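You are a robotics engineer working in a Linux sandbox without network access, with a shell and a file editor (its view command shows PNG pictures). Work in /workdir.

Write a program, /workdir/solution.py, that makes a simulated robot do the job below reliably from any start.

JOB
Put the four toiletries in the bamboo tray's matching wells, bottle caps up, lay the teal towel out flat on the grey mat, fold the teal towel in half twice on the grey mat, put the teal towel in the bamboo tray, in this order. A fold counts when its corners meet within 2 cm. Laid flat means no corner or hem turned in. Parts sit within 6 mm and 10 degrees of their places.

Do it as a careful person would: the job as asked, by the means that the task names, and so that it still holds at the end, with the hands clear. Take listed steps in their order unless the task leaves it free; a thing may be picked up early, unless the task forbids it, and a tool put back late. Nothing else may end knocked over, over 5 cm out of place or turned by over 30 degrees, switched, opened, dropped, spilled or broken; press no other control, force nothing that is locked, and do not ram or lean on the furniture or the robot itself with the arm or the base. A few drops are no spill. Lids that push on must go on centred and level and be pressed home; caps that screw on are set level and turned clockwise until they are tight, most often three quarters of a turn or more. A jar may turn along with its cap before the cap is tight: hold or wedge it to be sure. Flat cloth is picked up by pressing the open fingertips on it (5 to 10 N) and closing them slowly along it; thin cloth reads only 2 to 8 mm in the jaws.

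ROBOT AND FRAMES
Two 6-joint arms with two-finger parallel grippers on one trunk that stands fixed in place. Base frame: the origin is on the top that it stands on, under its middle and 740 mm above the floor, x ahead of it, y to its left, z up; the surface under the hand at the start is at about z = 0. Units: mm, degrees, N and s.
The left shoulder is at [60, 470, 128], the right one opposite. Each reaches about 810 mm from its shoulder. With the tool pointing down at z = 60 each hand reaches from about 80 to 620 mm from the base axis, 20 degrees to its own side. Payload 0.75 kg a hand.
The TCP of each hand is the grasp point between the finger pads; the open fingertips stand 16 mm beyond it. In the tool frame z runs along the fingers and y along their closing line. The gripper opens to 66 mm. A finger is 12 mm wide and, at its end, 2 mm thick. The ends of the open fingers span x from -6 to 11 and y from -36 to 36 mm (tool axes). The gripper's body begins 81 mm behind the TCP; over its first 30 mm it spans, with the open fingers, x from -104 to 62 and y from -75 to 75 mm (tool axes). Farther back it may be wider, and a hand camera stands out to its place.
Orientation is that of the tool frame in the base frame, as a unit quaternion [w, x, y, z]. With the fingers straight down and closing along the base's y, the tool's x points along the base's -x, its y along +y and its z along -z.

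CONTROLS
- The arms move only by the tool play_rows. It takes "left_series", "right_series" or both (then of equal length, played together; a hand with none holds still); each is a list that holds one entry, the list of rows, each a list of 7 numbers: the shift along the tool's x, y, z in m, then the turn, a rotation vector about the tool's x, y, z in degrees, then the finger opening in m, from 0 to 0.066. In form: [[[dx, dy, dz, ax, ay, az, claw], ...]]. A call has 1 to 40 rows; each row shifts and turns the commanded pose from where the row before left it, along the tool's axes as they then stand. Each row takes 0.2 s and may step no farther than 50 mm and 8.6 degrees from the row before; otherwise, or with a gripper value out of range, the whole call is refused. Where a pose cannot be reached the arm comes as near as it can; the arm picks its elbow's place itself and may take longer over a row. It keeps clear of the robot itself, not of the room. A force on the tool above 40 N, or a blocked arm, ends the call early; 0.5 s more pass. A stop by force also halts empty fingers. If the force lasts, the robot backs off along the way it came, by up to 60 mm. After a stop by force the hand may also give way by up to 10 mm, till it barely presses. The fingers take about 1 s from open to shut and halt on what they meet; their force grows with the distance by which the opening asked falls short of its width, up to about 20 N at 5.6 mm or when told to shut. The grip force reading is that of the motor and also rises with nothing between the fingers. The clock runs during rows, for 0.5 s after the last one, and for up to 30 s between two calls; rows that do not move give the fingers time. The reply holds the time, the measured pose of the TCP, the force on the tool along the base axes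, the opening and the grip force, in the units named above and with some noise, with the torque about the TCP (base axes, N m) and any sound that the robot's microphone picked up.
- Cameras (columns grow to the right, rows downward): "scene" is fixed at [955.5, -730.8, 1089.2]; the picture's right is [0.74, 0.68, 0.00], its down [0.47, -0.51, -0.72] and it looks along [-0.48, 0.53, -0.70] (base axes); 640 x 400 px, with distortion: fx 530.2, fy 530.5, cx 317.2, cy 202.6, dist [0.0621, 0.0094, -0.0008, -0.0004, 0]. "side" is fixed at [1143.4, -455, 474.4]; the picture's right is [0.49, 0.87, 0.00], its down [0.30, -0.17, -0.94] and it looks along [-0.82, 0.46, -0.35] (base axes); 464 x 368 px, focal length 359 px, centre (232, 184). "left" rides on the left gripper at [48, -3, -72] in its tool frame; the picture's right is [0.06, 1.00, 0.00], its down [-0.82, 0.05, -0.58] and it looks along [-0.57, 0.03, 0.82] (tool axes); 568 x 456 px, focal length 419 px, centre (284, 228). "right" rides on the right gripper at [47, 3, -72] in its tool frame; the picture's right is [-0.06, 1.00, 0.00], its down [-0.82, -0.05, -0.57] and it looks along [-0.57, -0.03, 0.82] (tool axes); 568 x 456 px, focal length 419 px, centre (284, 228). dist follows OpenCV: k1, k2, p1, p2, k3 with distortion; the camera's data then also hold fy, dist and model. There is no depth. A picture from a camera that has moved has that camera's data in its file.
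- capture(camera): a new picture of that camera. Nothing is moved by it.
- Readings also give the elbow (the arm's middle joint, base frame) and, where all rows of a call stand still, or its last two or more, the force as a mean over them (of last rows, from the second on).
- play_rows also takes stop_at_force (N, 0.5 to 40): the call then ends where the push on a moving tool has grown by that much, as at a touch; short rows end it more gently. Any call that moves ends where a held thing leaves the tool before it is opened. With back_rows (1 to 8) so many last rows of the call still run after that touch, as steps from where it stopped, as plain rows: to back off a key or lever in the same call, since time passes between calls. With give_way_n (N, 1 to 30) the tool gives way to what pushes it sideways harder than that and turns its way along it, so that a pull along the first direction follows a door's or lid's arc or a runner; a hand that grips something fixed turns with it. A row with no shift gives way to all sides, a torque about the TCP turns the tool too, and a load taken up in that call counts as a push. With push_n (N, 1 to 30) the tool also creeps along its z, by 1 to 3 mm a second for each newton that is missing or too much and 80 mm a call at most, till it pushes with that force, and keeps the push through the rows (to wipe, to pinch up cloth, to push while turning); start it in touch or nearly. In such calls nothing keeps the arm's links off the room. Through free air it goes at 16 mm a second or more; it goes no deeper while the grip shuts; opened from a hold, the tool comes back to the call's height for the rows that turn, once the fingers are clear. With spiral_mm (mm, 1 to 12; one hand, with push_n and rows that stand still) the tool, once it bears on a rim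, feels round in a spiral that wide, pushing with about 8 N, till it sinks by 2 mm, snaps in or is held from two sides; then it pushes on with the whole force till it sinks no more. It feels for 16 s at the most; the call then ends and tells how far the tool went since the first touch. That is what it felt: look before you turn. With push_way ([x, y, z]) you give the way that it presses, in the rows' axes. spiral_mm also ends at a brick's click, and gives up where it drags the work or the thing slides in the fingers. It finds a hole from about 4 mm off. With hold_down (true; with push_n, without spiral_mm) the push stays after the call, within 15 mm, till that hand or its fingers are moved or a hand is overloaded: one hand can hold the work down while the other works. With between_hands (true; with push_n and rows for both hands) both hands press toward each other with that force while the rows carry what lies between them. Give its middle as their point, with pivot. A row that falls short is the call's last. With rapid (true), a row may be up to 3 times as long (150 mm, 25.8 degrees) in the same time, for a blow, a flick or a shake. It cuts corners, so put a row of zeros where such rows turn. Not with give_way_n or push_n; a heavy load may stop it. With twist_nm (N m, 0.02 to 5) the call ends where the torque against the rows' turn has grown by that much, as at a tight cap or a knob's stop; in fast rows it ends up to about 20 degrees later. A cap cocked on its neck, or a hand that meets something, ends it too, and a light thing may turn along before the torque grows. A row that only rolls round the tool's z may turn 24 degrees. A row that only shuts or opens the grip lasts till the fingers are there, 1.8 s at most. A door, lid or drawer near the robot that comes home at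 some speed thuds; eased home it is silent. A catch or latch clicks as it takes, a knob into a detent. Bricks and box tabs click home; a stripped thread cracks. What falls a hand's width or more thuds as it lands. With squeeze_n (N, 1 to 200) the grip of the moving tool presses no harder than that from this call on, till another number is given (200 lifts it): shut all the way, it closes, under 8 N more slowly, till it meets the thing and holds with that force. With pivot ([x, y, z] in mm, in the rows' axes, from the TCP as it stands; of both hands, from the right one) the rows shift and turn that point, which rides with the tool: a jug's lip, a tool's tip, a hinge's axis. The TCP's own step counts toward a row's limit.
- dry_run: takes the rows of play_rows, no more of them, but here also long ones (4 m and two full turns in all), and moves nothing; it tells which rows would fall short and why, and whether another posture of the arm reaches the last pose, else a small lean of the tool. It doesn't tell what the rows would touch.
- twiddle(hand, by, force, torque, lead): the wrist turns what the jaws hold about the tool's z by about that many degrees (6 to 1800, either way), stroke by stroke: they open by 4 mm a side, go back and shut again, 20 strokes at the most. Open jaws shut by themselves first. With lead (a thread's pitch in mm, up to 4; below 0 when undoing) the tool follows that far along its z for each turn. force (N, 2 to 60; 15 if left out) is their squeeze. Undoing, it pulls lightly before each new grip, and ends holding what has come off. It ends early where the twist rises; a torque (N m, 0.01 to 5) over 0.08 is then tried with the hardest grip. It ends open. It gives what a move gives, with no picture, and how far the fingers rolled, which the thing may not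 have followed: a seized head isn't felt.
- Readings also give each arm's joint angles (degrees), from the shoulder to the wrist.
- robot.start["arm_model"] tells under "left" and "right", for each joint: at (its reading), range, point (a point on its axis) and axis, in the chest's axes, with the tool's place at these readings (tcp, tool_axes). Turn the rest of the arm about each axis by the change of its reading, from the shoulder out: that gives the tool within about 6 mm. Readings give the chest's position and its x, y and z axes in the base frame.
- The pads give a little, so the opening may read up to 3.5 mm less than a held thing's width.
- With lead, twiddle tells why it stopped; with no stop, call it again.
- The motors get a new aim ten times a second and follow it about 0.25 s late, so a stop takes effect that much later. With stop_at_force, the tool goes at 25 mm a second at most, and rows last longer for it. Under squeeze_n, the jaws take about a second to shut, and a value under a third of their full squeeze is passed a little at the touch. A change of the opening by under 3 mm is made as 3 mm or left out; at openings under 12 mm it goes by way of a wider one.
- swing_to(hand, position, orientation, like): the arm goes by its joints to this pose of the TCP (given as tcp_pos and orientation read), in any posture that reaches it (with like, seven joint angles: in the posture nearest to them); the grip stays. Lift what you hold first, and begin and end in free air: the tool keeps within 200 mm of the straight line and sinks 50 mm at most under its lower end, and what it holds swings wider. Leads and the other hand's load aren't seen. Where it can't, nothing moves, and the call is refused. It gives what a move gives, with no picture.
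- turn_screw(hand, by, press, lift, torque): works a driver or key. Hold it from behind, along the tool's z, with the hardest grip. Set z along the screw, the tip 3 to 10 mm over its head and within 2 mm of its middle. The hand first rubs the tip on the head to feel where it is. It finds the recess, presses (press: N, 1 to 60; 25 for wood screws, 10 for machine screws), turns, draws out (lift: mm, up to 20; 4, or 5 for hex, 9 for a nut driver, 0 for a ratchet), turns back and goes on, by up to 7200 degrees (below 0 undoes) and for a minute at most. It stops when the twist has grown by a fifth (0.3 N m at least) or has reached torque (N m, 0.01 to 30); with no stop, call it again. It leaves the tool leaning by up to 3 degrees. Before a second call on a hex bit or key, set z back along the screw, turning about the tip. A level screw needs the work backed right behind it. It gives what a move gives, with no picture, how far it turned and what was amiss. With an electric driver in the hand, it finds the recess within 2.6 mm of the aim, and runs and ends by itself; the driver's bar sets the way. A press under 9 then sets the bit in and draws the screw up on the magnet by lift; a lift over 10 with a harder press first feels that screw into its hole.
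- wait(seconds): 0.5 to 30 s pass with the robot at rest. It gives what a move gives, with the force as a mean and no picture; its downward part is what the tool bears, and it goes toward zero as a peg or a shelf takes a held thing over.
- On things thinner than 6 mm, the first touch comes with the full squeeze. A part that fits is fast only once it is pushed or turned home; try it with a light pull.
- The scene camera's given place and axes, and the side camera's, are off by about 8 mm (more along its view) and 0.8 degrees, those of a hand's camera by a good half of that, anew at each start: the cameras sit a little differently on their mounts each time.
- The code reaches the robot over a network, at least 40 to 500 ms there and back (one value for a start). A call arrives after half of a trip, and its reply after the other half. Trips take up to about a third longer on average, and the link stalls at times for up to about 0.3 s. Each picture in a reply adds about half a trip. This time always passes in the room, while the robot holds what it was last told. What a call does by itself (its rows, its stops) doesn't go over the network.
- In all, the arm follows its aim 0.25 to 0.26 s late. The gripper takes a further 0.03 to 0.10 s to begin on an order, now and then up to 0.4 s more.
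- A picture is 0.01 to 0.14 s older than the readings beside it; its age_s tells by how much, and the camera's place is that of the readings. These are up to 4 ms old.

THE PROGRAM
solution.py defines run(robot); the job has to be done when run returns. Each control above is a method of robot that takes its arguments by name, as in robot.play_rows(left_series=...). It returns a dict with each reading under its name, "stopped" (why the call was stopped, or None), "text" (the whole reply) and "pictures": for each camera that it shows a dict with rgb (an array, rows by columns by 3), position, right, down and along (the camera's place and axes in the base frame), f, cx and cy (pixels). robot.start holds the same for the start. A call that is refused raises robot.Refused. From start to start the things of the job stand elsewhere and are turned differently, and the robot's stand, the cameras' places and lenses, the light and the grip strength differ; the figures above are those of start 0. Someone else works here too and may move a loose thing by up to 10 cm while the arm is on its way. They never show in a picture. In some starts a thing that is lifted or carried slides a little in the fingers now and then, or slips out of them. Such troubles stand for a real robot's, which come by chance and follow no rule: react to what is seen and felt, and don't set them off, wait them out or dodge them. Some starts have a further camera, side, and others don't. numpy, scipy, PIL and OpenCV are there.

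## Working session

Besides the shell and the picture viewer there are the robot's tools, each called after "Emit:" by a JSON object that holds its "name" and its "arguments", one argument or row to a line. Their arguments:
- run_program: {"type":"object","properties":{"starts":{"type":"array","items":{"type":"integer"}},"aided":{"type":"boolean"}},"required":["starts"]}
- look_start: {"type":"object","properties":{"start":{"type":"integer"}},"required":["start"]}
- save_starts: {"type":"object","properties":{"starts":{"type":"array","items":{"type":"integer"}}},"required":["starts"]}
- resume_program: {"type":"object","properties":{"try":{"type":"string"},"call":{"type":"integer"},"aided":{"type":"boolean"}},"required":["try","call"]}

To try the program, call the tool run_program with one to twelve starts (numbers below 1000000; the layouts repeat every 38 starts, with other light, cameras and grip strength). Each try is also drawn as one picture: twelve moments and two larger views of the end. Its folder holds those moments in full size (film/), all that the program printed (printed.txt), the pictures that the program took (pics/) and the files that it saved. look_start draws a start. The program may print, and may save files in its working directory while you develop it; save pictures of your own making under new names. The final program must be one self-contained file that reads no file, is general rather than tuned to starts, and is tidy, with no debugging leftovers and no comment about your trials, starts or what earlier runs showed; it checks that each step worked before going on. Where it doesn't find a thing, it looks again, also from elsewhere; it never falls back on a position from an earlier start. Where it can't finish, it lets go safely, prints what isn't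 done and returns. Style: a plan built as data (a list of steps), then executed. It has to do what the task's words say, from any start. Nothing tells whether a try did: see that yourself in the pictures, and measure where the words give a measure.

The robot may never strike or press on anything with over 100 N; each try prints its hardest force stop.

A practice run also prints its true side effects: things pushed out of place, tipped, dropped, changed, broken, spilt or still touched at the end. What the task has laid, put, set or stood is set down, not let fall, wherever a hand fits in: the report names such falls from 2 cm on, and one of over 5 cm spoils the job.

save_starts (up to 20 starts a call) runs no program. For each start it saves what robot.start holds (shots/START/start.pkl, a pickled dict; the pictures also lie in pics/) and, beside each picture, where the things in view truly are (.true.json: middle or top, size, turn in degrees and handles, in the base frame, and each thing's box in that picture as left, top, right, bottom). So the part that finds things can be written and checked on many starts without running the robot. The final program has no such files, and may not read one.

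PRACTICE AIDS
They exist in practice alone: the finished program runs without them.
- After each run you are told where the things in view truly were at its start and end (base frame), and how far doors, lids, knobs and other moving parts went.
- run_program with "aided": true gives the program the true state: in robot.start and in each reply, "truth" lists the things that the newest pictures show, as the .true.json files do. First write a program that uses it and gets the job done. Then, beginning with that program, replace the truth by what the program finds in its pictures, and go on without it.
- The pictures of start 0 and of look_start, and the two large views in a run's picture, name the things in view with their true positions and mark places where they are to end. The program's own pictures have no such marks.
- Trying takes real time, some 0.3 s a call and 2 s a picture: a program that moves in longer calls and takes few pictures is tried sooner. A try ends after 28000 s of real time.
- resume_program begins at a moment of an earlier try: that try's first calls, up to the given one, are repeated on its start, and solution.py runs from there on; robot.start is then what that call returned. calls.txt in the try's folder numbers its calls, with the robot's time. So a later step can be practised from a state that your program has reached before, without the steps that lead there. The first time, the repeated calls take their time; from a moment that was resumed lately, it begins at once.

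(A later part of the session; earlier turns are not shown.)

Emit:
{"name": "run_program", "arguments": {
  "starts": [1084,1085,1086,1087,1088,1089,1090,1091,1092,1093,1094,1095]
}}

```text
start 1084: the program ran to its end; ended at 917 s after 507 calls; force stops 0; side effects: none; picture: runs/055_start1084/film.png
truly, at the start (base frame, mm): boxed soap middle [569.0, 210.0, 11.0], turned -12.0 degrees; toothpaste carton middle [573.0, 290.0, 38.0], turned 55.0 degrees; little shampoo bottle middle [591.0, 417.0, 39.0], turned 145.0 degrees; little shampoo bottle middle [561.0, 483.0, 39.0], turned 151.0 degrees; teal towel middle [461.0, -415.0, 21.0], its own corners [[496.0, -434.0, 3.0], [441.0, -525.0, 9.0], [397.0, -298.0, 3.0], [582.0, -345.0, 3.0]], 31% lying open; grey mat top [435.0, -80.0, 0.0], turned 90.0 degrees; bamboo tray top [388.0, 341.0, 6.0], turned 90.0 degrees; bamboo tray middle [388.0, 310.0, 12.0], turned 90.0 degrees
truly, at the end (base frame, mm): boxed soap middle [472.0, 208.0, 27.0], turned -90.0 degrees; toothpaste carton middle [398.0, 209.0, 44.0], turned 90.0 degrees; little shampoo bottle middle [288.0, 210.0, 45.0], turned 114.0 degrees; little shampoo bottle middle [345.0, 207.0, 45.0], turned 60.0 degrees; teal towel middle [437.0, -77.0, 3.0], its own corners [[590.0, 117.0, 3.0], [313.0, 141.0, 3.0], [285.0, -277.0, 3.0], [570.0, -293.0, 4.0]], 100% lying open; grey mat top [435.0, -80.0, 0.0], turned 90.0 degrees; bamboo tray top [388.0, 341.0, 6.0], turned 90.0 degrees; bamboo tray middle [388.0, 310.0, 12.0], turned 90.0 degrees
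done: find the mat and the tray
done: put the toiletries in their wells
done: lay the towel out flat on the mat
fold the towel in half: the left hand cannot take the towel at [579.  98.   1.]
fold the towel in half: the left hand cannot take the towel at [579.  98.   1.]
fold the towel in half: the left hand cannot take the towel at [579.  98.   1.]
fold the towel in half: the left hand cannot take the towel at [579.  99.   1.]
fold the towel in half: the left hand cannot take the towel at [579.  98.   1.]
fold the towel in half: the left hand cannot take the towel at [579.  98.   1.]
fold the towel in half: the left hand cannot take the towel at [579.  99.   1.]
not done: fold the towel in half; fold the towel in half again; put the towel in the tray; leave the toiletries in their wells

start 1085: the program ran to its end; ended at 541 s after 310 calls; force stops 0; side effects: none; picture: runs/055_start1085/film.png
truly, at the start (base frame, mm): boxed soap middle [604.0, 229.0, 11.0], turned 127.0 degrees; toothpaste carton middle [572.0, 313.0, 38.0], turned 72.0 degrees; little shampoo bottle middle [508.0, 560.0, 39.0], turned -158.0 degrees; little shampoo bottle middle [599.0, 508.0, 39.0], turned 91.0 degrees; teal towel middle [459.0, -411.0, 21.0], its own corners [[496.0, -436.0, 3.0], [427.0, -521.0, 13.0], [416.0, -291.0, 3.0], [595.0, -363.0, 3.0]], 31% lying open; grey mat top [435.0, -30.0, 0.0], turned 90.0 degrees; bamboo tray top [388.0, 391.0, 6.0], turned 90.0 degrees; bamboo tray middle [388.0, 360.0, 12.0], turned 90.0 degrees
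truly, at the end (base frame, mm): boxed soap middle [473.0, 258.0, 27.0], turned 89.0 degrees; toothpaste carton middle [397.0, 258.0, 44.0], turned 90.0 degrees; little shampoo bottle middle [344.0, 259.0, 45.0], turned 128.0 degrees; little shampoo bottle middle [286.0, 259.0, 45.0], turned 81.0 degrees; teal towel middle [389.0, 398.0, 21.0], its own corners [[292.0, 325.0, 9.0], [287.0, 324.0, 14.0], [291.0, 330.0, 22.0], [296.0, 332.0, 31.0]], 25% lying open; grey mat top [435.0, -30.0, 0.0], turned 90.0 degrees; bamboo tray top [388.0, 391.0, 6.0], turned 90.0 degrees; bamboo tray middle [388.0, 360.0, 12.0], turned 90.0 degrees
done: find the mat and the tray
done: put the toiletries in their wells
lay the towel out flat on the mat: the fingers hold more than one layer
done: lay the towel out flat on the mat
done: fold the towel in half
done: fold the towel in half again
done: put the towel in the tray
done: leave the toiletries in their wells
the job is done

start 1086: the program ran to its end; ended at 683 s after 321 calls; force stops 0; side effects: none; picture: runs/055_start1086/film.png
truly, at the start (base frame, mm): boxed soap middle [543.0, 278.0, 11.0], turned -138.0 degrees; toothpaste carton middle [511.0, 497.0, 38.0], turned -110.0 degrees; little shampoo bottle middle [442.0, 582.0, 39.0], turned 46.0 degrees; little shampoo bottle middle [538.0, 359.0, 39.0], turned -111.0 degrees; teal towel middle [424.0, -343.0, 20.0], its own corners [[451.0, -366.0, 3.0], [388.0, -448.0, 8.0], [359.0, -223.0, 3.0], [555.0, -296.0, 3.0]], 31% lying open; grey mat top [385.0, -30.0, 0.0], turned 90.0 degrees; bamboo tray top [338.0, 391.0, 6.0], turned 90.0 degrees; bamboo tray middle [338.0, 360.0, 12.0], turned 90.0 degrees
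truly, at the end (base frame, mm): boxed soap middle [422.0, 258.0, 27.0], turned -90.0 degrees; toothpaste carton middle [346.0, 258.0, 44.0], turned -90.0 degrees; little shampoo bottle middle [293.0, 258.0, 45.0], turned -45.0 degrees; little shampoo bottle middle [236.0, 259.0, 45.0], turned -134.0 degrees; teal towel middle [344.0, 393.0, 20.0], its own corners [[242.0, 325.0, 14.0], [247.0, 328.0, 9.0], [246.0, 328.0, 29.0], [238.0, 333.0, 20.0]], 25% lying open; grey mat top [385.0, -30.0, 0.0], turned 90.0 degrees; bamboo tray top [338.0, 391.0, 6.0], turned 90.0 degrees; bamboo tray middle [338.0, 360.0, 12.0], turned 90.0 degrees
done: find the mat and the tray
done: put the toiletries in their wells
done: lay the towel out flat on the mat
done: fold the towel in half
done: fold the towel in half again
done: put the towel in the tray
done: leave the toiletries in their wells
the job is done

start 1087: the program ran to its end; ended at 628 s after 366 calls; force stops 0; side effects: none; picture: runs/055_start1087/film.png
truly, at the start (base frame, mm): boxed soap middle [590.0, 233.0, 11.0], turned -174.0 degrees; toothpaste carton middle [599.0, 332.0, 38.0], turned -179.0 degrees; little shampoo bottle middle [566.0, 477.0, 39.0], turned 104.0 degrees; little shampoo bottle middle [583.0, 401.0, 39.0], turned -91.0 degrees; teal towel middle [391.0, -408.0, 20.0], its own corners [[404.0, -452.0, 3.0], [308.0, -484.0, 8.0], [391.0, -258.0, 3.0], [525.0, -431.0, 3.0]], 34% lying open; grey mat top [435.0, -80.0, 0.0], turned 90.0 degrees; bamboo tray top [388.0, 341.0, 6.0], turned 90.0 degrees; bamboo tray middle [388.0, 310.0, 12.0], turned 90.0 degrees
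truly, at the end (base frame, mm): boxed soap middle [469.0, 207.0, 27.0], turned 89.0 degrees; toothpaste carton middle [396.0, 206.0, 44.0], turned 89.0 degrees; little shampoo bottle middle [343.0, 206.0, 45.0], turned 99.0 degrees; little shampoo bottle middle [287.0, 206.0, 45.0], turned -121.0 degrees; teal towel middle [392.0, 339.0, 21.0], its own corners [[290.0, 273.0, 20.0], [294.0, 272.0, 28.0], [293.0, 275.0, 9.0], [288.0, 278.0, 13.0]], 25% lying open; grey mat top [435.0, -80.0, 0.0], turned 90.0 degrees; bamboo tray top [389.0, 338.0, 6.0], turned 89.0 degrees; bamboo tray middle [389.0, 307.0, 12.0], turned 89.0 degrees
done: find the mat and the tray
done: put the toiletries in their wells
lay the towel out flat on the mat: the fingers hold more than one layer
done: lay the towel out flat on the mat
done: fold the towel in half
done: fold the towel in half again
done: put the towel in the tray
done: leave the toiletries in their wells
the job is done

start 1088: the program ran to its end; ended at 736 s after 417 calls; force stops 0; side effects: none; picture: runs/055_start1088/film.png
truly, at the start (base frame, mm): boxed soap middle [587.0, 204.0, 11.0], turned 164.0 degrees; toothpaste carton middle [429.0, 537.0, 38.0], turned 144.0 degrees; little shampoo bottle middle [560.0, 432.0, 39.0], turned -12.0 degrees; little shampoo bottle middle [576.0, 332.0, 39.0], turned -89.0 degrees; teal towel middle [399.0, -403.0, 20.0], its own corners [[427.0, -431.0, 3.0], [360.0, -513.0, 16.0], [344.0, -287.0, 3.0], [534.0, -332.0, 5.0]], 33% lying open; grey mat top [435.0, -80.0, 0.0], turned 90.0 degrees; bamboo tray top [388.0, 341.0, 6.0], turned 90.0 degrees; bamboo tray middle [388.0, 310.0, 12.0], turned 90.0 degrees
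truly, at the end (base frame, mm): boxed soap middle [473.0, 208.0, 27.0], turned 90.0 degrees; toothpaste carton middle [397.0, 209.0, 44.0], turned 90.0 degrees; little shampoo bottle middle [344.0, 208.0, 45.0], turned -43.0 degrees; little shampoo bottle middle [287.0, 209.0, 45.0], turned -104.0 degrees; teal towel middle [392.0, 344.0, 24.0], its own corners [[295.0, 276.0, 13.0], [302.0, 277.0, 9.0], [293.0, 282.0, 30.0], [293.0, 285.0, 18.0]], 24% lying open; grey mat top [435.0, -80.0, 0.0], turned 90.0 degrees; bamboo tray top [388.0, 341.0, 6.0], turned 90.0 degrees; bamboo tray middle [388.0, 310.0, 12.0], turned 90.0 degrees
done: find the mat and the tray
done: put the toiletries in their wells
done: lay the towel out flat on the mat
to do again: lay the towel out flat on the mat
done: lay the towel out flat on the mat
done: fold the towel in half
done: fold the towel in half again
done: put the towel in the tray
done: leave the toiletries in their wells
the job is done

start 1089: the program ran to its end; ended at 945 s after 531 calls; force stops 0; side effects: none; picture: runs/055_start1089/film.png
truly, at the start (base frame, mm): boxed soap middle [565.0, 237.0, 11.0], turned -5.0 degrees; toothpaste carton middle [458.0, 536.0, 38.0], turned -37.0 degrees; little shampoo bottle middle [628.0, 216.0, 39.0], turned 138.0 degrees; little shampoo bottle middle [588.0, 384.0, 39.0], turned -22.0 degrees; teal towel middle [443.0, -355.0, 21.0], its own corners [[472.0, -383.0, 3.0], [405.0, -462.0, 11.0], [388.0, -227.0, 3.0], [566.0, -297.0, 3.0]], 32% lying open; grey mat top [435.0, -80.0, 0.0], turned 90.0 degrees; bamboo tray top [388.0, 341.0, 6.0], turned 90.0 degrees; bamboo tray middle [388.0, 310.0, 12.0], turned 90.0 degrees
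truly, at the end (base frame, mm): boxed soap middle [472.0, 209.0, 27.0], turned -90.0 degrees; toothpaste carton middle [396.0, 208.0, 44.0], turned -90.0 degrees; little shampoo bottle middle [344.0, 208.0, 45.0], turned 13.0 degrees; little shampoo bottle middle [287.0, 209.0, 45.0], turned -26.0 degrees; teal towel middle [388.0, 345.0, 21.0], its own corners [[294.0, 275.0, 29.0], [285.0, 284.0, 19.0], [287.0, 279.0, 14.0], [289.0, 280.0, 9.0]], 25% lying open; grey mat top [435.0, -80.0, 0.0], turned 90.0 degrees; bamboo tray top [388.0, 341.0, 6.0], turned 90.0 degrees; bamboo tray middle [388.0, 310.0, 12.0], turned 90.0 degrees
done: find the mat and the tray
done: put the toiletries in their wells
lay the towel out flat on the mat: the left hand has no hold on the towel
done: lay the towel out flat on the mat
done: fold the towel in half
to do again: fold the towel in half
to do again: lay the towel out flat on the mat
lay the towel out flat on the mat: the fingers hold more than one layer
lay the towel out flat on the mat: the fingers hold more than one layer
done: lay the towel out flat on the mat
done: fold the towel in half
done: fold the towel in half again
done: put the towel in the tray
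done: leave the toiletries in their wells
the job is done

start 1090: the program ran to its end; ended at 628 s after 334 calls; force stops 0; side effects: none; picture: runs/055_start1090/film.png
truly, at the start (base frame, mm): boxed soap middle [586.0, 168.0, 11.0], turned 39.0 degrees; toothpaste carton middle [616.0, 270.0, 38.0], turned 162.0 degrees; little shampoo bottle middle [606.0, 477.0, 39.0], turned -22.0 degrees; little shampoo bottle middle [582.0, 338.0, 39.0], turned -127.0 degrees; teal towel middle [385.0, -356.0, 20.0], its own corners [[407.0, -393.0, 3.0], [303.0, -448.0, 21.0], [357.0, -215.0, 3.0], [516.0, -336.0, 3.0]], 33% lying open; grey mat top [435.0, -80.0, 0.0], turned 90.0 degrees; bamboo tray top [388.0, 341.0, 6.0], turned 90.0 degrees; bamboo tray middle [388.0, 310.0, 12.0], turned 90.0 degrees
truly, at the end (base frame, mm): boxed soap middle [473.0, 208.0, 27.0], turned 90.0 degrees; toothpaste carton middle [397.0, 209.0, 44.0], turned 90.0 degrees; little shampoo bottle middle [344.0, 210.0, 45.0], turned -22.0 degrees; little shampoo bottle middle [286.0, 208.0, 45.0], turned -156.0 degrees; teal towel middle [386.0, 345.0, 20.0], its own corners [[284.0, 279.0, 20.0], [296.0, 274.0, 26.0], [289.0, 274.0, 9.0], [287.0, 276.0, 14.0]], 26% lying open; grey mat top [435.0, -80.0, 0.0], turned 90.0 degrees; bamboo tray top [388.0, 341.0, 6.0], turned 90.0 degrees; bamboo tray middle [388.0, 310.0, 12.0], turned 90.0 degrees
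done: find the mat and the tray
done: put the toiletries in their wells
done: lay the towel out flat on the mat
done: fold the towel in half
done: fold the towel in half again
done: put the towel in the tray
done: leave the toiletries in their wells
the job is done

start 1091: the program ran to its end; ended at 947 s after 485 calls; force stops 0; side effects: none; picture: runs/055_start1091/film.png
truly, at the start (base frame, mm): boxed soap middle [599.0, 287.0, 11.0], turned -82.0 degrees; toothpaste carton middle [595.0, 409.0, 38.0], turned -36.0 degrees; little shampoo bottle middle [569.0, 500.0, 39.0], turned 177.0 degrees; little shampoo bottle middle [469.0, 628.0, 39.0], turned 161.0 degrees; teal towel middle [444.0, -298.0, 21.0], its own corners [[475.0, -319.0, 3.0], [413.0, -407.0, 14.0], [385.0, -176.0, 3.0], [578.0, -245.0, 3.0]], 31% lying open; grey mat top [435.0, 20.0, 0.0], turned 90.0 degrees; bamboo tray top [388.0, 441.0, 6.0], turned 90.0 degrees; bamboo tray middle [388.0, 410.0, 12.0], turned 90.0 degrees
truly, at the end (base frame, mm): boxed soap middle [471.0, 313.0, 27.0], turned -89.0 degrees; toothpaste carton middle [399.0, 314.0, 44.0], turned -90.0 degrees; little shampoo bottle middle [287.0, 312.0, 45.0], turned 148.0 degrees; little shampoo bottle middle [343.0, 311.0, 45.0], turned 70.0 degrees; teal towel middle [397.0, 446.0, 21.0], its own corners [[295.0, 385.0, 11.0], [303.0, 382.0, 9.0], [294.0, 378.0, 26.0], [294.0, 380.0, 17.0]], 25% lying open; grey mat top [435.0, 20.0, 0.0], turned 90.0 degrees; bamboo tray top [387.0, 445.0, 6.0], turned 91.0 degrees; bamboo tray middle [387.0, 414.0, 12.0], turned 91.0 degrees
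done: find the mat and the tray
put the toiletries in their wells: the soap is not seen in its well
done: put the toiletries in their wells
done: lay the towel out flat on the mat
to do again: lay the towel out flat on the mat
done: lay the towel out flat on the mat
done: fold the towel in half
done: fold the towel in half again
done: put the towel in the tray
done: leave the toiletries in their wells
the job is done

start 1092: the program ran to its end; ended at 883 s after 441 calls; force stops 1, the hardest at 40 N; side effects: none; picture: runs/055_start1092/film.png
truly, at the start (base frame, mm): boxed soap middle [530.0, 334.0, 11.0], turned -65.0 degrees; toothpaste carton middle [530.0, 628.0, 38.0], turned -156.0 degrees; little shampoo bottle middle [512.0, 517.0, 39.0], turned -173.0 degrees; little shampoo bottle middle [534.0, 440.0, 39.0], turned 144.0 degrees; teal towel middle [340.0, -344.0, 20.0], its own corners [[363.0, -382.0, 3.0], [259.0, -434.0, 17.0], [321.0, -210.0, 4.0], [477.0, -330.0, 3.0]], 33% lying open; grey mat top [385.0, 20.0, 0.0], turned 90.0 degrees; bamboo tray top [338.0, 441.0, 6.0], turned 90.0 degrees; bamboo tray middle [338.0, 410.0, 12.0], turned 90.0 degrees
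truly, at the end (base frame, mm): boxed soap middle [423.0, 310.0, 27.0], turned -90.0 degrees; toothpaste carton middle [347.0, 309.0, 44.0], turned 89.0 degrees; little shampoo bottle middle [292.0, 309.0, 45.0], turned 141.0 degrees; little shampoo bottle middle [237.0, 309.0, 45.0], turned 69.0 degrees; teal towel middle [337.0, 444.0, 21.0], its own corners [[238.0, 374.0, 20.0], [247.0, 379.0, 29.0], [240.0, 368.0, 9.0], [237.0, 369.0, 14.0]], 25% lying open; grey mat top [385.0, 20.0, 0.0], turned 90.0 degrees; bamboo tray top [338.0, 441.0, 6.0], turned 90.0 degrees; bamboo tray middle [338.0, 410.0, 12.0], turned 90.0 degrees
done: find the mat and the tray
done: put the toiletries in their wells
lay the towel out flat on the mat: stopped in row 4 (right hand): the force on the tool passed its limit at 40 N (the readings are from after the stop); the commanded pose is now the measured one
lay the towel out flat on the mat: the fingers hold more than one layer
lay the towel out flat on the mat: stopped in row 3 (right hand): the held thing left the tool; the commanded pose is now the measured one
done: lay the towel out flat on the mat
done: fold the towel in half
done: fold the towel in half again
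done: put the towel in the tray
done: leave the toiletries in their wells
the job is done

start 1093: the program ran to its end; ended at 1142 s after 606 calls; force stops 0; side effects: none; picture: runs/055_start1093/film.png
truly, at the start (base frame, mm): boxed soap middle [571.0, 201.0, 11.0], turned -173.0 degrees; toothpaste carton middle [576.0, 278.0, 38.0], turned 122.0 degrees; little shampoo bottle middle [482.0, 505.0, 39.0], turned 121.0 degrees; little shampoo bottle middle [579.0, 470.0, 39.0], turned 105.0 degrees; teal towel middle [455.0, -472.0, 20.0], its own corners [[483.0, -505.0, 3.0], [415.0, -579.0, 7.0], [401.0, -345.0, 3.0], [601.0, -418.0, 3.0]], 35% lying open; grey mat top [435.0, -80.0, 0.0], turned 90.0 degrees; bamboo tray top [388.0, 341.0, 6.0], turned 90.0 degrees; bamboo tray middle [388.0, 310.0, 12.0], turned 90.0 degrees
truly, at the end (base frame, mm): boxed soap middle [473.0, 208.0, 27.0], turned 90.0 degrees; toothpaste carton middle [396.0, 210.0, 44.0], turned 90.0 degrees; little shampoo bottle middle [343.0, 209.0, 45.0], turned 31.0 degrees; little shampoo bottle middle [287.0, 209.0, 45.0], turned 90.0 degrees; teal towel middle [387.0, 341.0, 20.0], its own corners [[285.0, 275.0, 15.0], [284.0, 274.0, 9.0], [295.0, 268.0, 30.0], [283.0, 279.0, 21.0]], 26% lying open; grey mat top [435.0, -80.0, 0.0], turned 90.0 degrees; bamboo tray top [388.0, 341.0, 6.0], turned 90.0 degrees; bamboo tray middle [388.0, 310.0, 12.0], turned 90.0 degrees
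done: find the mat and the tray
done: put the toiletries in their wells
lay the towel out flat on the mat: stopped in row 4 (left hand): the held thing left the tool; the commanded pose is now the measured one
done: lay the towel out flat on the mat
done: fold the towel in half
done: fold the towel in half again
done: put the towel in the tray
done: leave the toiletries in their wells
the job is done

start 1094: the program ran to its end; ended at 668 s after 357 calls; force stops 0; side effects: none; picture: runs/055_start1094/film.png
truly, at the start (base frame, mm): boxed soap middle [568.0, 205.0, 11.0], turned 176.0 degrees; toothpaste carton middle [603.0, 295.0, 38.0], turned 137.0 degrees; little shampoo bottle middle [549.0, 518.0, 39.0], turned -135.0 degrees; little shampoo bottle middle [604.0, 379.0, 39.0], turned -76.0 degrees; teal towel middle [461.0, -388.0, 20.0], its own corners [[486.0, -422.0, 3.0], [404.0, -488.0, 12.0], [427.0, -250.0, 3.0], [596.0, -361.0, 3.0]], 32% lying open; grey mat top [435.0, -80.0, 0.0], turned 90.0 degrees; bamboo tray top [388.0, 341.0, 6.0], turned 90.0 degrees; bamboo tray middle [388.0, 310.0, 12.0], turned 90.0 degrees
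truly, at the end (base frame, mm): boxed soap middle [473.0, 208.0, 27.0], turned 90.0 degrees; toothpaste carton middle [397.0, 209.0, 44.0], turned 91.0 degrees; little shampoo bottle middle [343.0, 208.0, 45.0], turned 135.0 degrees; little shampoo bottle middle [287.0, 208.0, 45.0], turned -106.0 degrees; teal towel middle [389.0, 340.0, 21.0], its own corners [[286.0, 270.0, 18.0], [297.0, 275.0, 27.0], [292.0, 273.0, 9.0], [284.0, 278.0, 11.0]], 24% lying open; grey mat top [435.0, -80.0, 0.0], turned 90.0 degrees; bamboo tray top [388.0, 341.0, 6.0], turned 90.0 degrees; bamboo tray middle [388.0, 310.0, 12.0], turned 90.0 degrees
done: find the mat and the tray
done: put the toiletries in their wells
done: lay the towel out flat on the mat
done: fold the towel in half
done: fold the towel in half again
done: put the towel in the tray
done: leave the toiletries in their wells
the job is done

start 1095: the program ran to its end; ended at 920 s after 517 calls; force stops 0; side effects: none; picture: runs/055_start1095/film.png
truly, at the start (base frame, mm): boxed soap middle [532.0, 303.0, 11.0], turned -136.0 degrees; toothpaste carton middle [526.0, 558.0, 38.0], turned -31.0 degrees; little shampoo bottle middle [460.0, 597.0, 39.0], turned -82.0 degrees; little shampoo bottle middle [531.0, 381.0, 39.0], turned 8.0 degrees; teal towel middle [385.0, -242.0, 20.0], its own corners [[399.0, -282.0, 3.0], [299.0, -322.0, 13.0], [394.0, -112.0, 4.0], [536.0, -252.0, 3.0]], 34% lying open; grey mat top [385.0, 20.0, 0.0], turned 90.0 degrees; bamboo tray top [338.0, 441.0, 6.0], turned 90.0 degrees; bamboo tray middle [338.0, 410.0, 12.0], turned 90.0 degrees
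truly, at the end (base frame, mm): boxed soap middle [421.0, 309.0, 27.0], turned -90.0 degrees; toothpaste carton middle [347.0, 308.0, 44.0], turned -90.0 degrees; little shampoo bottle middle [295.0, 308.0, 45.0], turned -153.0 degrees; little shampoo bottle middle [237.0, 309.0, 45.0], turned -7.0 degrees; teal towel middle [338.0, 444.0, 20.0], its own corners [[241.0, 375.0, 9.0], [235.0, 375.0, 14.0], [239.0, 377.0, 20.0], [246.0, 372.0, 32.0]], 25% lying open; grey mat top [385.0, 20.0, 0.0], turned 90.0 degrees; bamboo tray top [338.0, 441.0, 6.0], turned 90.0 degrees; bamboo tray middle [338.0, 410.0, 12.0], turned 90.0 degrees
done: find the mat and the tray
done: put the toiletries in their wells
lay the towel out flat on the mat: the fingers hold more than one layer
done: lay the towel out flat on the mat
done: fold the towel in half
to do again: fold the towel in half
to do again: lay the towel out flat on the mat
lay the towel out flat on the mat: the fingers hold more than one layer
lay the towel out flat on the mat: the fingers hold more than one layer
lay the towel out flat on the mat: the fingers hold more than one layer
done: lay the towel out flat on the mat
done: fold the towel in half
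done: fold the towel in half again
done: put the towel in the tray
done: leave the toiletries in their wells
the job is done
```

```bash
cd /workdir && ls runs/055_start1084 && python3 dev/stages.py runs/055_start* ; ls dev; grep -n "cannot take the towel" src/*.py
```

```text
calls.txt
film
film.png
pics
printed.txt
solution.py
__pycache__
allpics.py
an1.py
an_edge.py
an_edge2.py
an_fric.py
an_k.py
brief.py
build.py
cal004.py
calls.py
casts.py
casts2.py
chk_degrade.py
chk_edge.py
chk_fallen.py
chk_find.py
chk_flat.py
chk_mid.py
chk_mid2.py
chk_moves.py
chk_over.py
chk_routes.py
chk_shift.py
chk_snag.py
chk_soap.py
chk_soap2.py
chk_strayed.py
chk_strayed2.py
chk_strayed3.py
chk_things.py
chk_top.py
chk_top2.py
chk_towel.py
chk_views.py
cl.py
cornerpics.py
exp_a1.py
exp_c1.py
exp_c2.py
exp_c3.py
exp_c4.py
exp_c5.py
exp_c6.py
exp_f1.py
exp_f2.py
exp_fric.py
exp_full.py
exp_k1.py
exp_k2.py
exp_k3.py
exp_p1.py
exp_p2.py
exp_p3.py
exp_r1.py
exp_s1.py
exp_s2.py
exp_t1.py
exp_t2.py
exp_w1.py
exp_w2.py
fake.py
final_corners.py
fing.py
fing2.py
fing3.py
fitm.py
folds.py
harness.py
heldpics.py
kin.py
last.sh
lastpic.py
lint.py
looks.py
mk_corners.py
mk_mid.py
montage.py
mot.py
off.py
packpics.py
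packs.py
pick_views.py
pics.py
pinches.py
pinchstat.py
pnp.pkl
pnp.py
probe.py
quality.py
sag.py
shots.py
sidepics.py
sol.py
stages.py
stopinfo.py
vis.py
ws.py
zoomheld.py
src/80_cloth.py:96:            raise Failed(f"the {hand} hand cannot take the towel at {pinch.point.round()}")
```

View /workdir/runs/055_start1084/film.png

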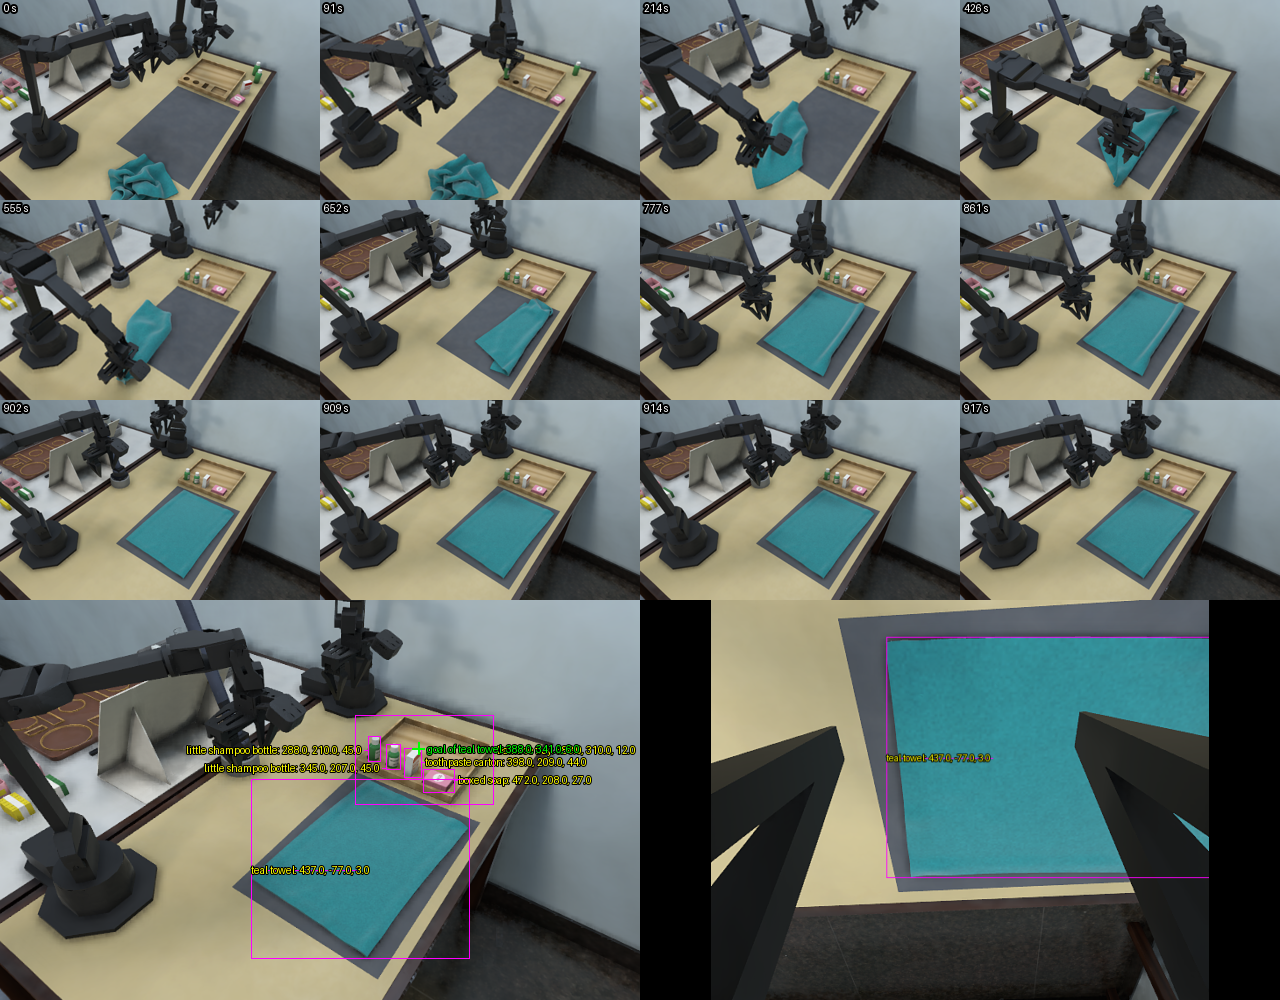

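```bash
cd /workdir && sed -n 1,150p src/80_cloth.py; ls src; tail -25 runs/055_start1084/calls.txt | cut -c1-200
```

```text
# ---------------------------------------------------------------- handling cloth

PINCH_PUSH = 7.0
PINCH_BEARING = 9.0, 19.0  # as read, with the joints' friction
LEAST_GAP = 2.0
CORNER_INSET = 38.0
# For one, two and four layers: the pinch's inset from the hem, its height, opening and tilt, and the least gap of a hold.
HEM_PINCHES = {1: (15, 1, 44, 0, LEAST_GAP), 2: (17, 2, 48, 7, 4.0), 4: (22, 7, 59, 14, 7.5)}
SCOOP_TILT, SCOOP_OPENING = 16.0, 25.0
SHAKE = [-50, 50, -50, 50, -50, 0]  # in time with the swing of the hanging towel
SIDE = {"left": 1, "right": -1}
REST = {"left": [290, 440, 220], "right": [220, -440, 220]}


@dataclass
class Pinch:
    """Where the fingertips come down, the heading across their closing line, and how wide they stand."""
    point: np.ndarray
    yaw: float
    opening: float
    tilt: tuple = (0.0, 0.0, 0.0)  # a rotation vector that sets one finger lower
    play: tuple = (0,)  # by how much the yaw may be off
    later: list = ()  # stations that the hand has to take with this hold


def corner_pinch(corner, later=()):
    """A pinch across a corner's bisector; its yaw points out of the cloth."""
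    return Pinch(corner.point + CORNER_INSET * corner.inward, heading(-corner.inward), 50.0, play=(0, -15, 15, -30, 30), later=later)


def tip_pinch(corner, later):
    """A pinch along a corner's bisector, from which the cloth hangs as a flat sheet."""
    return Pinch(corner.point + 34 * corner.inward, heading(-corner.inward) + 90, 44.0, play=(0, -15, 15, -30, 30), later=later)


def hem_pinch(hem, inward, layers):
    """A pinch with one finger just outside a point on a hem, set a little lower, and the other on the cloth."""
    inset, height, opening, tilt, _ = HEM_PINCHES[layers]
    across = np.cross(inward, UP)
    return Pinch(hem + inset * inward + UP * height, heading(across), opening, tilt * across)


@dataclass
class Move:
    """Pinches, each with its later stations; the towel may be shaken at the first of these and hangs at rest at the second."""
    pinches: dict
    way: int = 0
    shake: bool = False
    most_gap: float = OPEN


class Hands:
    """Pinches, carries and lets go of cloth. A station is (fingertips' position, yaw of the pinch[, tilt of the tool])."""

    def __init__(self, rig, survey, toiletries):
        self.rig, self.survey, self.toiletries, self.arms = rig, survey, toiletries, rig.arms
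        self.holds = {}  # for each hand that holds cloth, how far the tool's yaw is from its pinch's
        self.least_gap = LEAST_GAP

    @property
    def free(self):
        return [hand for hand in HANDS if hand not in self.holds]

    def tool_at(self, hand, station, offset):
        position, yaw, *tilt = station
        return self.arms[hand].leant(position, turn(np.sum(tilt + [np.zeros(3)], axis=0)) @ pointing(yaw + offset))

    def room(self, tool):
        """How far the hand, but for its fingertips, is from the toiletries, the tray and the wall."""
        points = hand_points(50)
        return clearance(carry(tool, points[points[:, 2] < -35]), self.toiletries.things, self.survey.tray)

    def best_hold(self, hand, pinch):
        """The tool's pose for a pinch and its yaw's offset: with a level closing line, and free to go on to the later stations."""
        arm, options = self.arms[hand], []
        for flip, play in itertools.product((0, 180), pinch.play):
            try:
                later = [self.tool_at(hand, station, flip + play) for station in pinch.later]
            except Failed:
                continue
            for lean in sorted(range(-36, 37, 6), key=abs):
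                wanted = turn(pinch.tilt) @ pointing(pinch.yaw + flip + play, lean)
                try:
                    tool = arm.leant(pinch.point, wanted, most=8)
                except Failed:
                    continue
                rolls = np.degrees([arm.solve(each)[5] for each in [tool] + later])
                room = min(self.room(each) for each in [tool] + later)
                if room > 2 and np.abs(np.diff(rolls)).max(initial=0) < 170:
                    cost = (0.3 * abs(lean) + 170 * abs(tool[2, 1] - wanted[2, 1]) + 0.3 * abs(play) + 0.03 * np.abs(rolls).max()
                            + max(0, np.abs(rolls).max() - 150) + max(0, 15 - room))
                    options.append((cost, tool, flip + play))
        if not options:
            raise Failed(f"the {hand} hand cannot take the towel at {pinch.point.round()}")
        return min(options, key=lambda option: option[0])[1:]

    def can_take(self, pinches):
        """Whether the hands reach some pinches and their later stations without meeting."""
        try:
            ways = {hand: itertools.repeat(self.rest(hand)) for hand in HANDS}
            for hand, pinch in pinches.items():
                tool, offset = self.best_hold(hand, pinch)
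                ways[hand] = [tool] + [self.tool_at(hand, station, offset) for station in pinch.later]
        except Failed:
            return False
        return all(self.rig.room_between({hand: self.arms[hand].solve(tool) for hand, tool in zip(HANDS, tools)}) > 12
                   for tools in zip(*ways.values()))

    def rest(self, hand):
        """Where a hand keeps out of the other's way and out of the scene camera's view of the mat."""
        return self.arms[hand].leant(REST[hand], pointing())

    def move(self, ways, **options):
        stopped = self.rig.move(ways, **options)
        if stopped:
            raise Failed(stopped)

    def travel(self, goals, openings):
        """Takes the empty hands to poses or to their rest, over the towel and the toiletries, and wide of each other while they turn."""
        goals = {hand: goals[hand] if hand in goals else self.rest(hand) for hand in self.free}
        rooms = [self.rig.room_between(joints) for joints in ({}, {hand: self.arms[hand].solve(goal) for hand, goal in goals.items()})]
        ways = {}
        for hand, goal in goals.items():
            arm = self.arms[hand]
            wide = [shifted(tool, [0, SIDE[hand] * max(0, 140 - room) / 2, 0]) for tool, room in zip((arm.pose, goal), rooms)]
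            ways[hand] = [arm.raised(tool, max(OVER_THINGS, (tool @ TIP)[2, 3])) for tool in (arm.pose, *wide, goal)] + [goal]
        if ways:
            self.move(ways, speed=230, openings=openings, rest=1)

    def take(self, pinches, layers=1):
        """Presses the open fingertips on the cloth, closes them slowly, lifts them a little and checks that they hold it."""
        holds = {hand: self.best_hold(hand, pinch) for hand, pinch in pinches.items()}
        tools = {hand: tool for hand, (tool, _) in holds.items()}
        note("pinch", *[f"{hand} {(tool @ TIP)[:3, 3].round()} {tool[:3, 2].round(2)} {holds[hand][1]}" for hand, tool in tools.items()])

        def over(height):
            return {hand: self.arms[hand].raised(tool, (tool @ TIP)[2, 3] + height) for hand, tool in tools.items()}

        self.travel(over(40), {hand: pinch.opening for hand, pinch in pinches.items()})
        self.move(over(12), speed=80)
        self.holds.update({hand: offset for hand, (_, offset) in holds.items()})
        self.move(tools, speed=40, push=PINCH_PUSH, rest=1)
        note("pressed", *[self.arms[hand].pose[:3, 3] - tool[:3, 3] for hand, tool in tools.items()])
        for hand in tools:
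            if layers == 4:
                self.scoop(hand, pinches[hand])
            self.shut(hand)
        self.move(over(18), speed=60)
10_head.py
20_arm.py
30_view.py
40_survey.py
50_things.py
55_see_things.py
60_toiletries.py
70_see_towel.py
80_cloth.py
85_towel.py
90_plan.py
483 907.1 s capture
484 908.5 s play_rows
485 908.5 s capture
486 908.7 s capture
487 908.8 s capture
488 909.4 s capture
489 910.7 s play_rows
490 910.8 s capture
491 910.9 s capture
492 911.0 s capture
493 911.5 s capture
494 912.8 s play_rows
495 912.9 s capture
496 913.0 s capture
497 913.1 s capture
498 913.5 s capture
499 914.9 s play_rows
500 914.9 s capture
501 915.0 s capture
502 915.1 s capture
503 915.6 s capture
504 916.9 s play_rows
505 917.0 s capture
506 917.1 s capture
507 917.2 s capture
```

View /workdir/view/b.png

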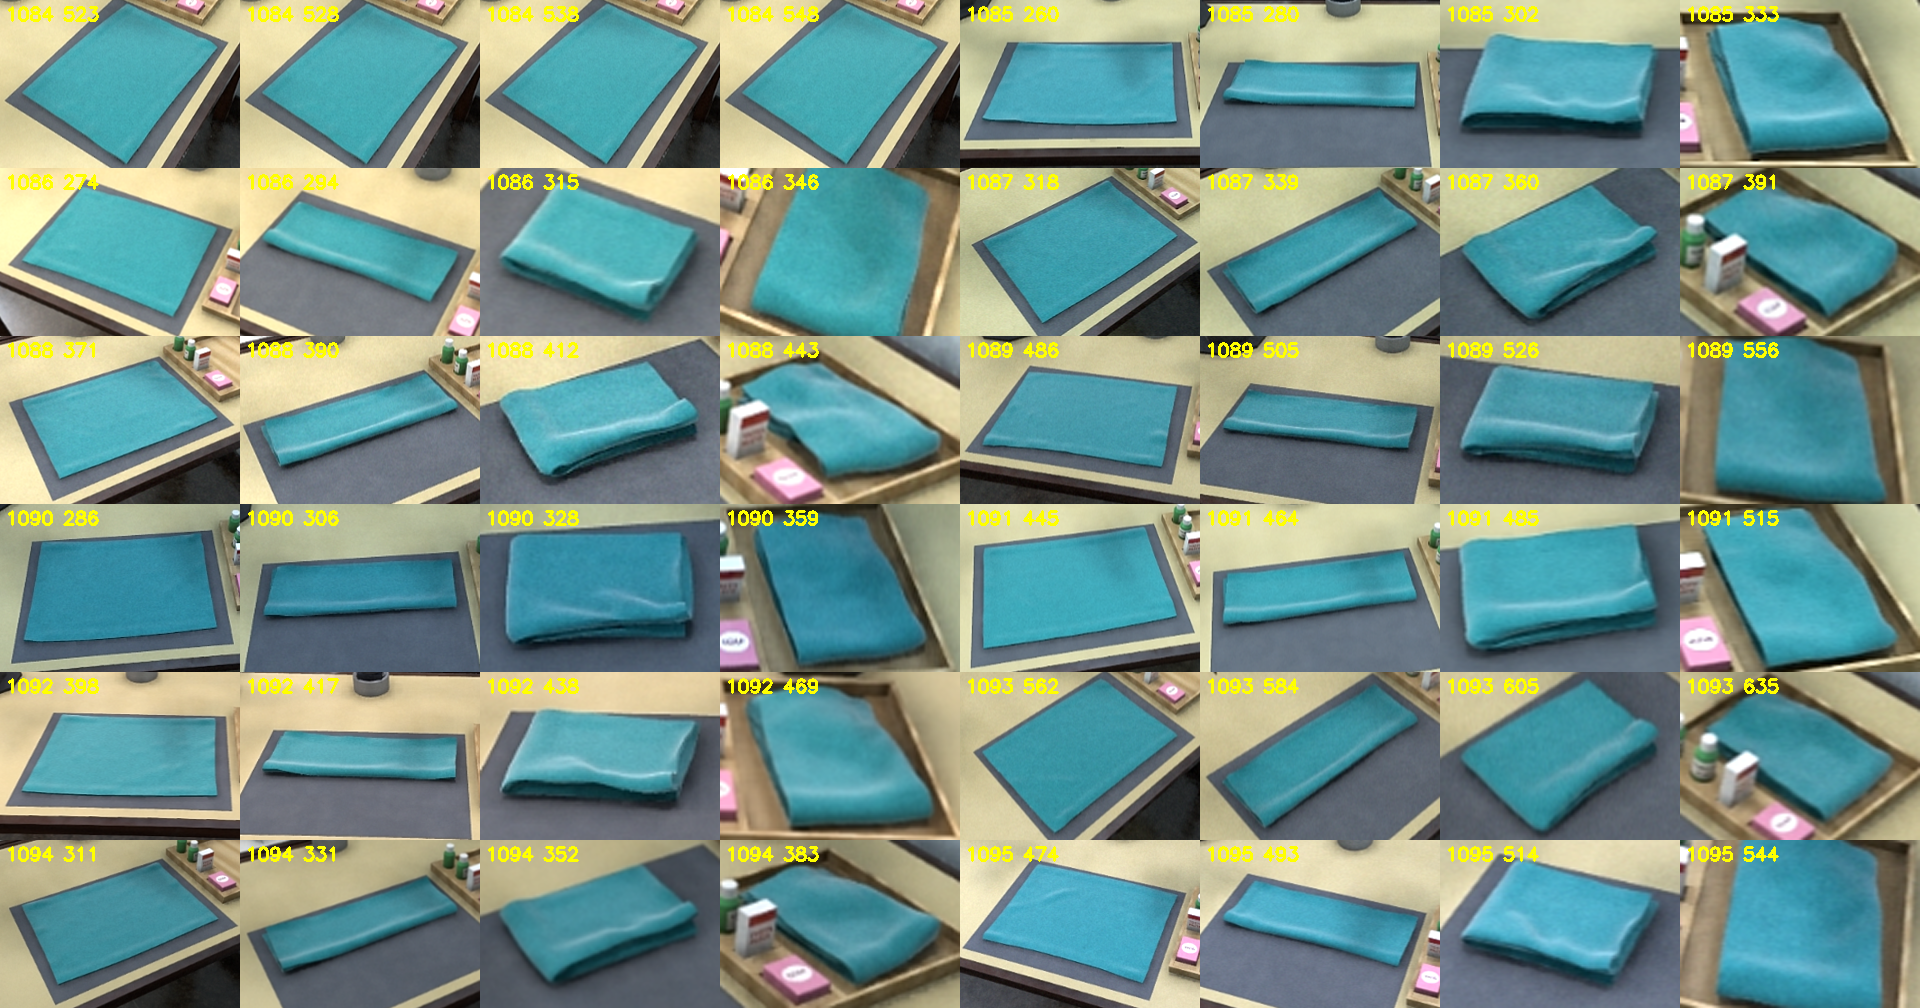

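```bash
cd /workdir && grep -n "def fold" -A95 src/9*.py | cut -d- -f3- | head -260
```

```text
(no output)
```

```bash
cd /workdir && python3 - <<'E'
import numpy as np, itertools
C={1085:[[292,325],[287,324],[291,330],[296,332]],1086:[[242,325],[247,328],[246,328],[238,333]],1087:[[290,273],[294,272],[293,275],[288,278]],1088:[[295,276],[302,277],[293,282],[293,285]],1089:[[294,275],[285,284],[287,279],[289,280]],1090:[[284,279],[296,274],[289,274],[287,276]],1091:[[295,385],[303,382],[294,378],[294,380]],1092:[[238,374],[247,379],[240,368],[237,369]],1093:[[285,275],[284,274],[295,268],[283,279]],1094:[[286,270],[297,275],[292,273],[284,278]],1095:[[241,375],[235,375],[239,377],[246,372]]}
for k,c in C.items():
    c=np.array(c,float); print(k, round(max(np.linalg.norm(a-b) for a,b in itertools.combinations(c,2)),1))
E
cat src/85_towel.py | sed -n '/def fold/,$p' | head -190; cat src/90_plan.py
```

```text
1085 12.0
1086 10.3
1087 8.5
1088 12.0
1089 12.7
1090 13.0
1091 9.8
1092 14.1
1093 16.3
1094 13.3
1095 11.4
    def fold_along(self):
        """Lays the far long edge on the near one, with a hand at either end. Pinching drags the towel a little, so they look again on the way."""
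        near_right, far_right, far_left, near_left = (corner.point for corner in self.outline_to_act_on().quad()[0])
        leftward = unit(far_left + near_left - far_right - near_right)
        inward = np.cross(UP, leftward)
        pinches = {"left": hem_pinch(far_left - 20 * leftward, inward, 1), "right": hem_pinch(far_right + 20 * leftward, inward, 1)}

        corners = {}

        def aim(hand, corner):
            corners[hand], end = corner, corner + (8 - 20 * SIDE[hand]) * leftward - SHORT_OF_CORNER[hand] * inward
            pinches[hand].later = self.arc(pinches[hand].point, end, pinches[hand], FIRST_ARC)

        for hand, near in zip(HANDS, (near_left, near_right)):
            corner = (near_left + near_right + SIDE[hand] * TOWEL_SIZE[1] * leftward) / 2
            aim(hand, corner + ((near - corner) @ inward - 17) * inward)
        self.hands.take(pinches)
        outward = {hand: -SIDE[hand] * 12 * inward for hand in HANDS}  # a lean that brings the near corner into the hand's view
        self.hands.lead({hand: pinch.later[:-2] + [(*pinch.later[-2], outward[hand])] for hand, pinch in pinches.items()}, speed=100)
        for hand in HANDS:
            aim(hand, Outline([self.rig.look(hand)]).corner_near(corners[hand]))
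            note("near", hand, corners[hand][:2], tw() and np.array(tw()["own_corners"]).astype(int).tolist())
        self.hands.lead({hand: pinch.later[-1:] for hand, pinch in pinches.items()}, speed=60)
        note("held", truth_now(self.rig), *[self.arms[hand].tip[:3, 3] for hand in HANDS])
        self.hands.let_go(HANDS, 40, 15 * inward)
        near_right, _, _, near_left = self.outline(LAYER).quad()[0]
        self.overshoot = max((near.point - corners[hand]) @ inward for hand, near in zip(HANDS, (near_left, near_right)))
        note("overshoot", *[(near.point - corners[hand]) @ inward for hand, near in zip(HANDS, (near_left, near_right))])

    def fold_across(self):
        """Draws the strip to the right, till its left end is within the right hand's reach, and lays its right end on that."""
        near_right, _, _, near_left = (corner.point for corner in self.outline_to_act_on(LAYER).quad()[0])
        inward = unit(near_left - near_right)
        aside = 68 * np.cross(inward, UP)
        pinch = hem_pinch(near_right + aside, inward, 2)
        drawn = max(20, near_left[1] - 60) * inward
        start = at_height(pinch.point - drawn, 25)
        pinch.later = self.arc(start, near_left - drawn + aside - 48 * inward, pinch, SECOND_ARC)
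        self.hands.take({"right": pinch}, layers=2)
        self.hands.lead({"right": [(start, pinch.yaw, pinch.tilt)]}, speed=80)
        near_left = self.outline_to_act_on(LAYER).farthest(inward - unit(aside))
        self.hands.travel({}, {})
        inward = unit(at_height(near_left + aside - start, 0))
        stations = self.arc(start, near_left + 70 * np.cross(inward, UP) - 31 * inward, pinch, SECOND_ARC)
        self.hands.lead({"right": stations[:-1]}, speed=100)
        self.hands.lead({"right": stations[-1:]}, speed=60)
        note("held", truth_now(self.rig), self.arms["right"].tip[:3, 3], near_left)
        self.hands.let_go(["right"], 44, 18 * inward)
        self.overshoot = length(self.outline(2 * LAYER).quad()[0][3].point - near_left)
        note("overshoot", self.overshoot)

    def pack(self):
        """Hangs the folded towel by its open end and lays it down in the tray's bay, the fold first."""
        self.toiletries.look_round([WELLS_VIEW, BAY_VIEW])
        self.views = []
        outline = self.outline_to_act_on(2 * LAYER)
        near_right, far_right, far_left, near_left = outline.quad()[0]
        inward = unit(near_right.point + far_right.point - near_left.point - far_left.point)
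        pinch = hem_pinch(outline.hem(near_left, far_left.point - near_left.point, 28)[0], inward, 4)
        lying = flat_pose(*near_left.point[:2], heading(inward)) @ flat_pose(102, 70, 0)
        pinch.later = [(carry(frame, [x, y, z]), heading(-frame[:3, 1]), frame[:3, :3] @ [slant, -tilt, 0])
                       for frame, way in ((lying, HANG_UP), (self.bay, LAY_DOWN)) for x, y, z, tilt, slant in way]
        if not self.hands.can_take({"left": pinch}):
            self.open_up()
            raise Failed("the folded towel lay out of reach")
        self.hands.take({"left": pinch}, layers=4)
        self.hands.lead({"left": pinch.later[:5]}, speed=100)
        self.rig.robot.wait(seconds=0.5)
        note("hanging", truth_now(self.rig))
        self.hands.lead({"left": pinch.later[5:]}, speed=70)
        note("held", truth_now(self.rig))
        self.hands.let_go(["left"], 50, -15 * self.bay[:3, 0])
        self.views = self.look() + [self.toiletries.look_from(*BAY_VIEW)]


# ---------------------------------------------------------------- the plan

@dataclass
class Step:
    """An action that is tried until its check holds, and how to let go if it fails. One that follows starts from the result of the step before."""
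    name: str
    act: Callable
    is_done: Callable
    let_go: Callable
    tries: int
    follows: bool = False


def make_plan(rig):
    survey = Survey(rig)
    toiletries = Toiletries(rig, survey)
    towel = Towel(rig, survey, toiletries)
    put_down = towel.hands.put_down
    return [Step("find the mat and the tray", survey.measure, survey.is_sound, put_down, 3),
            Step("put the toiletries in their wells", toiletries.move_one, toiletries.are_in, toiletries.release, 14),
            Step("lay the towel out flat on the mat", towel.open_up, towel.is_flat, put_down, 60),
            Step("fold the towel in half", towel.fold_along, towel.is_folded_once, put_down, 7, follows=True),
            Step("fold the towel in half again", towel.fold_across, towel.is_folded_twice, put_down, 7, follows=True),
            Step("put the towel in the tray", towel.pack, towel.is_packed, put_down, 7, follows=True),
            Step("leave the toiletries in their wells", toiletries.move_one, toiletries.are_still_in, toiletries.release, 4)]


def execute(plan):
    """Works through the steps, going back where a result has come undone; gives the steps that are not done."""
    index = 0
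    while index < len(plan):
        step = plan[index]
        try:
            if step.is_done():
                print("done:", step.name)
                note("DONE", step.name, step_note(plan))
                index += 1
                continue
            if step.follows and not plan[index - 1].is_done():
                print("to do again:", plan[index - 1].name)
                note("BACK", plan[index - 1].name)
                index -= 1
                continue
            if step.tries > 0:
                step.act()
        except (Failed, ValueError) as failure:
            print(f"{step.name}: {failure}")
            note("FAILED", failure)
            try:
                step.let_go()
            except Failed as further:
                print(f"letting go: {further}")
                note("FAILED again", further)
        if step.tries == 0:
            break
        step.tries -= 1
    return plan[index:]


def run(robot):
    left = execute(make_plan(Rig(robot)))
    print("not done: " + "; ".join(step.name for step in left) if left else "the job is done")
```

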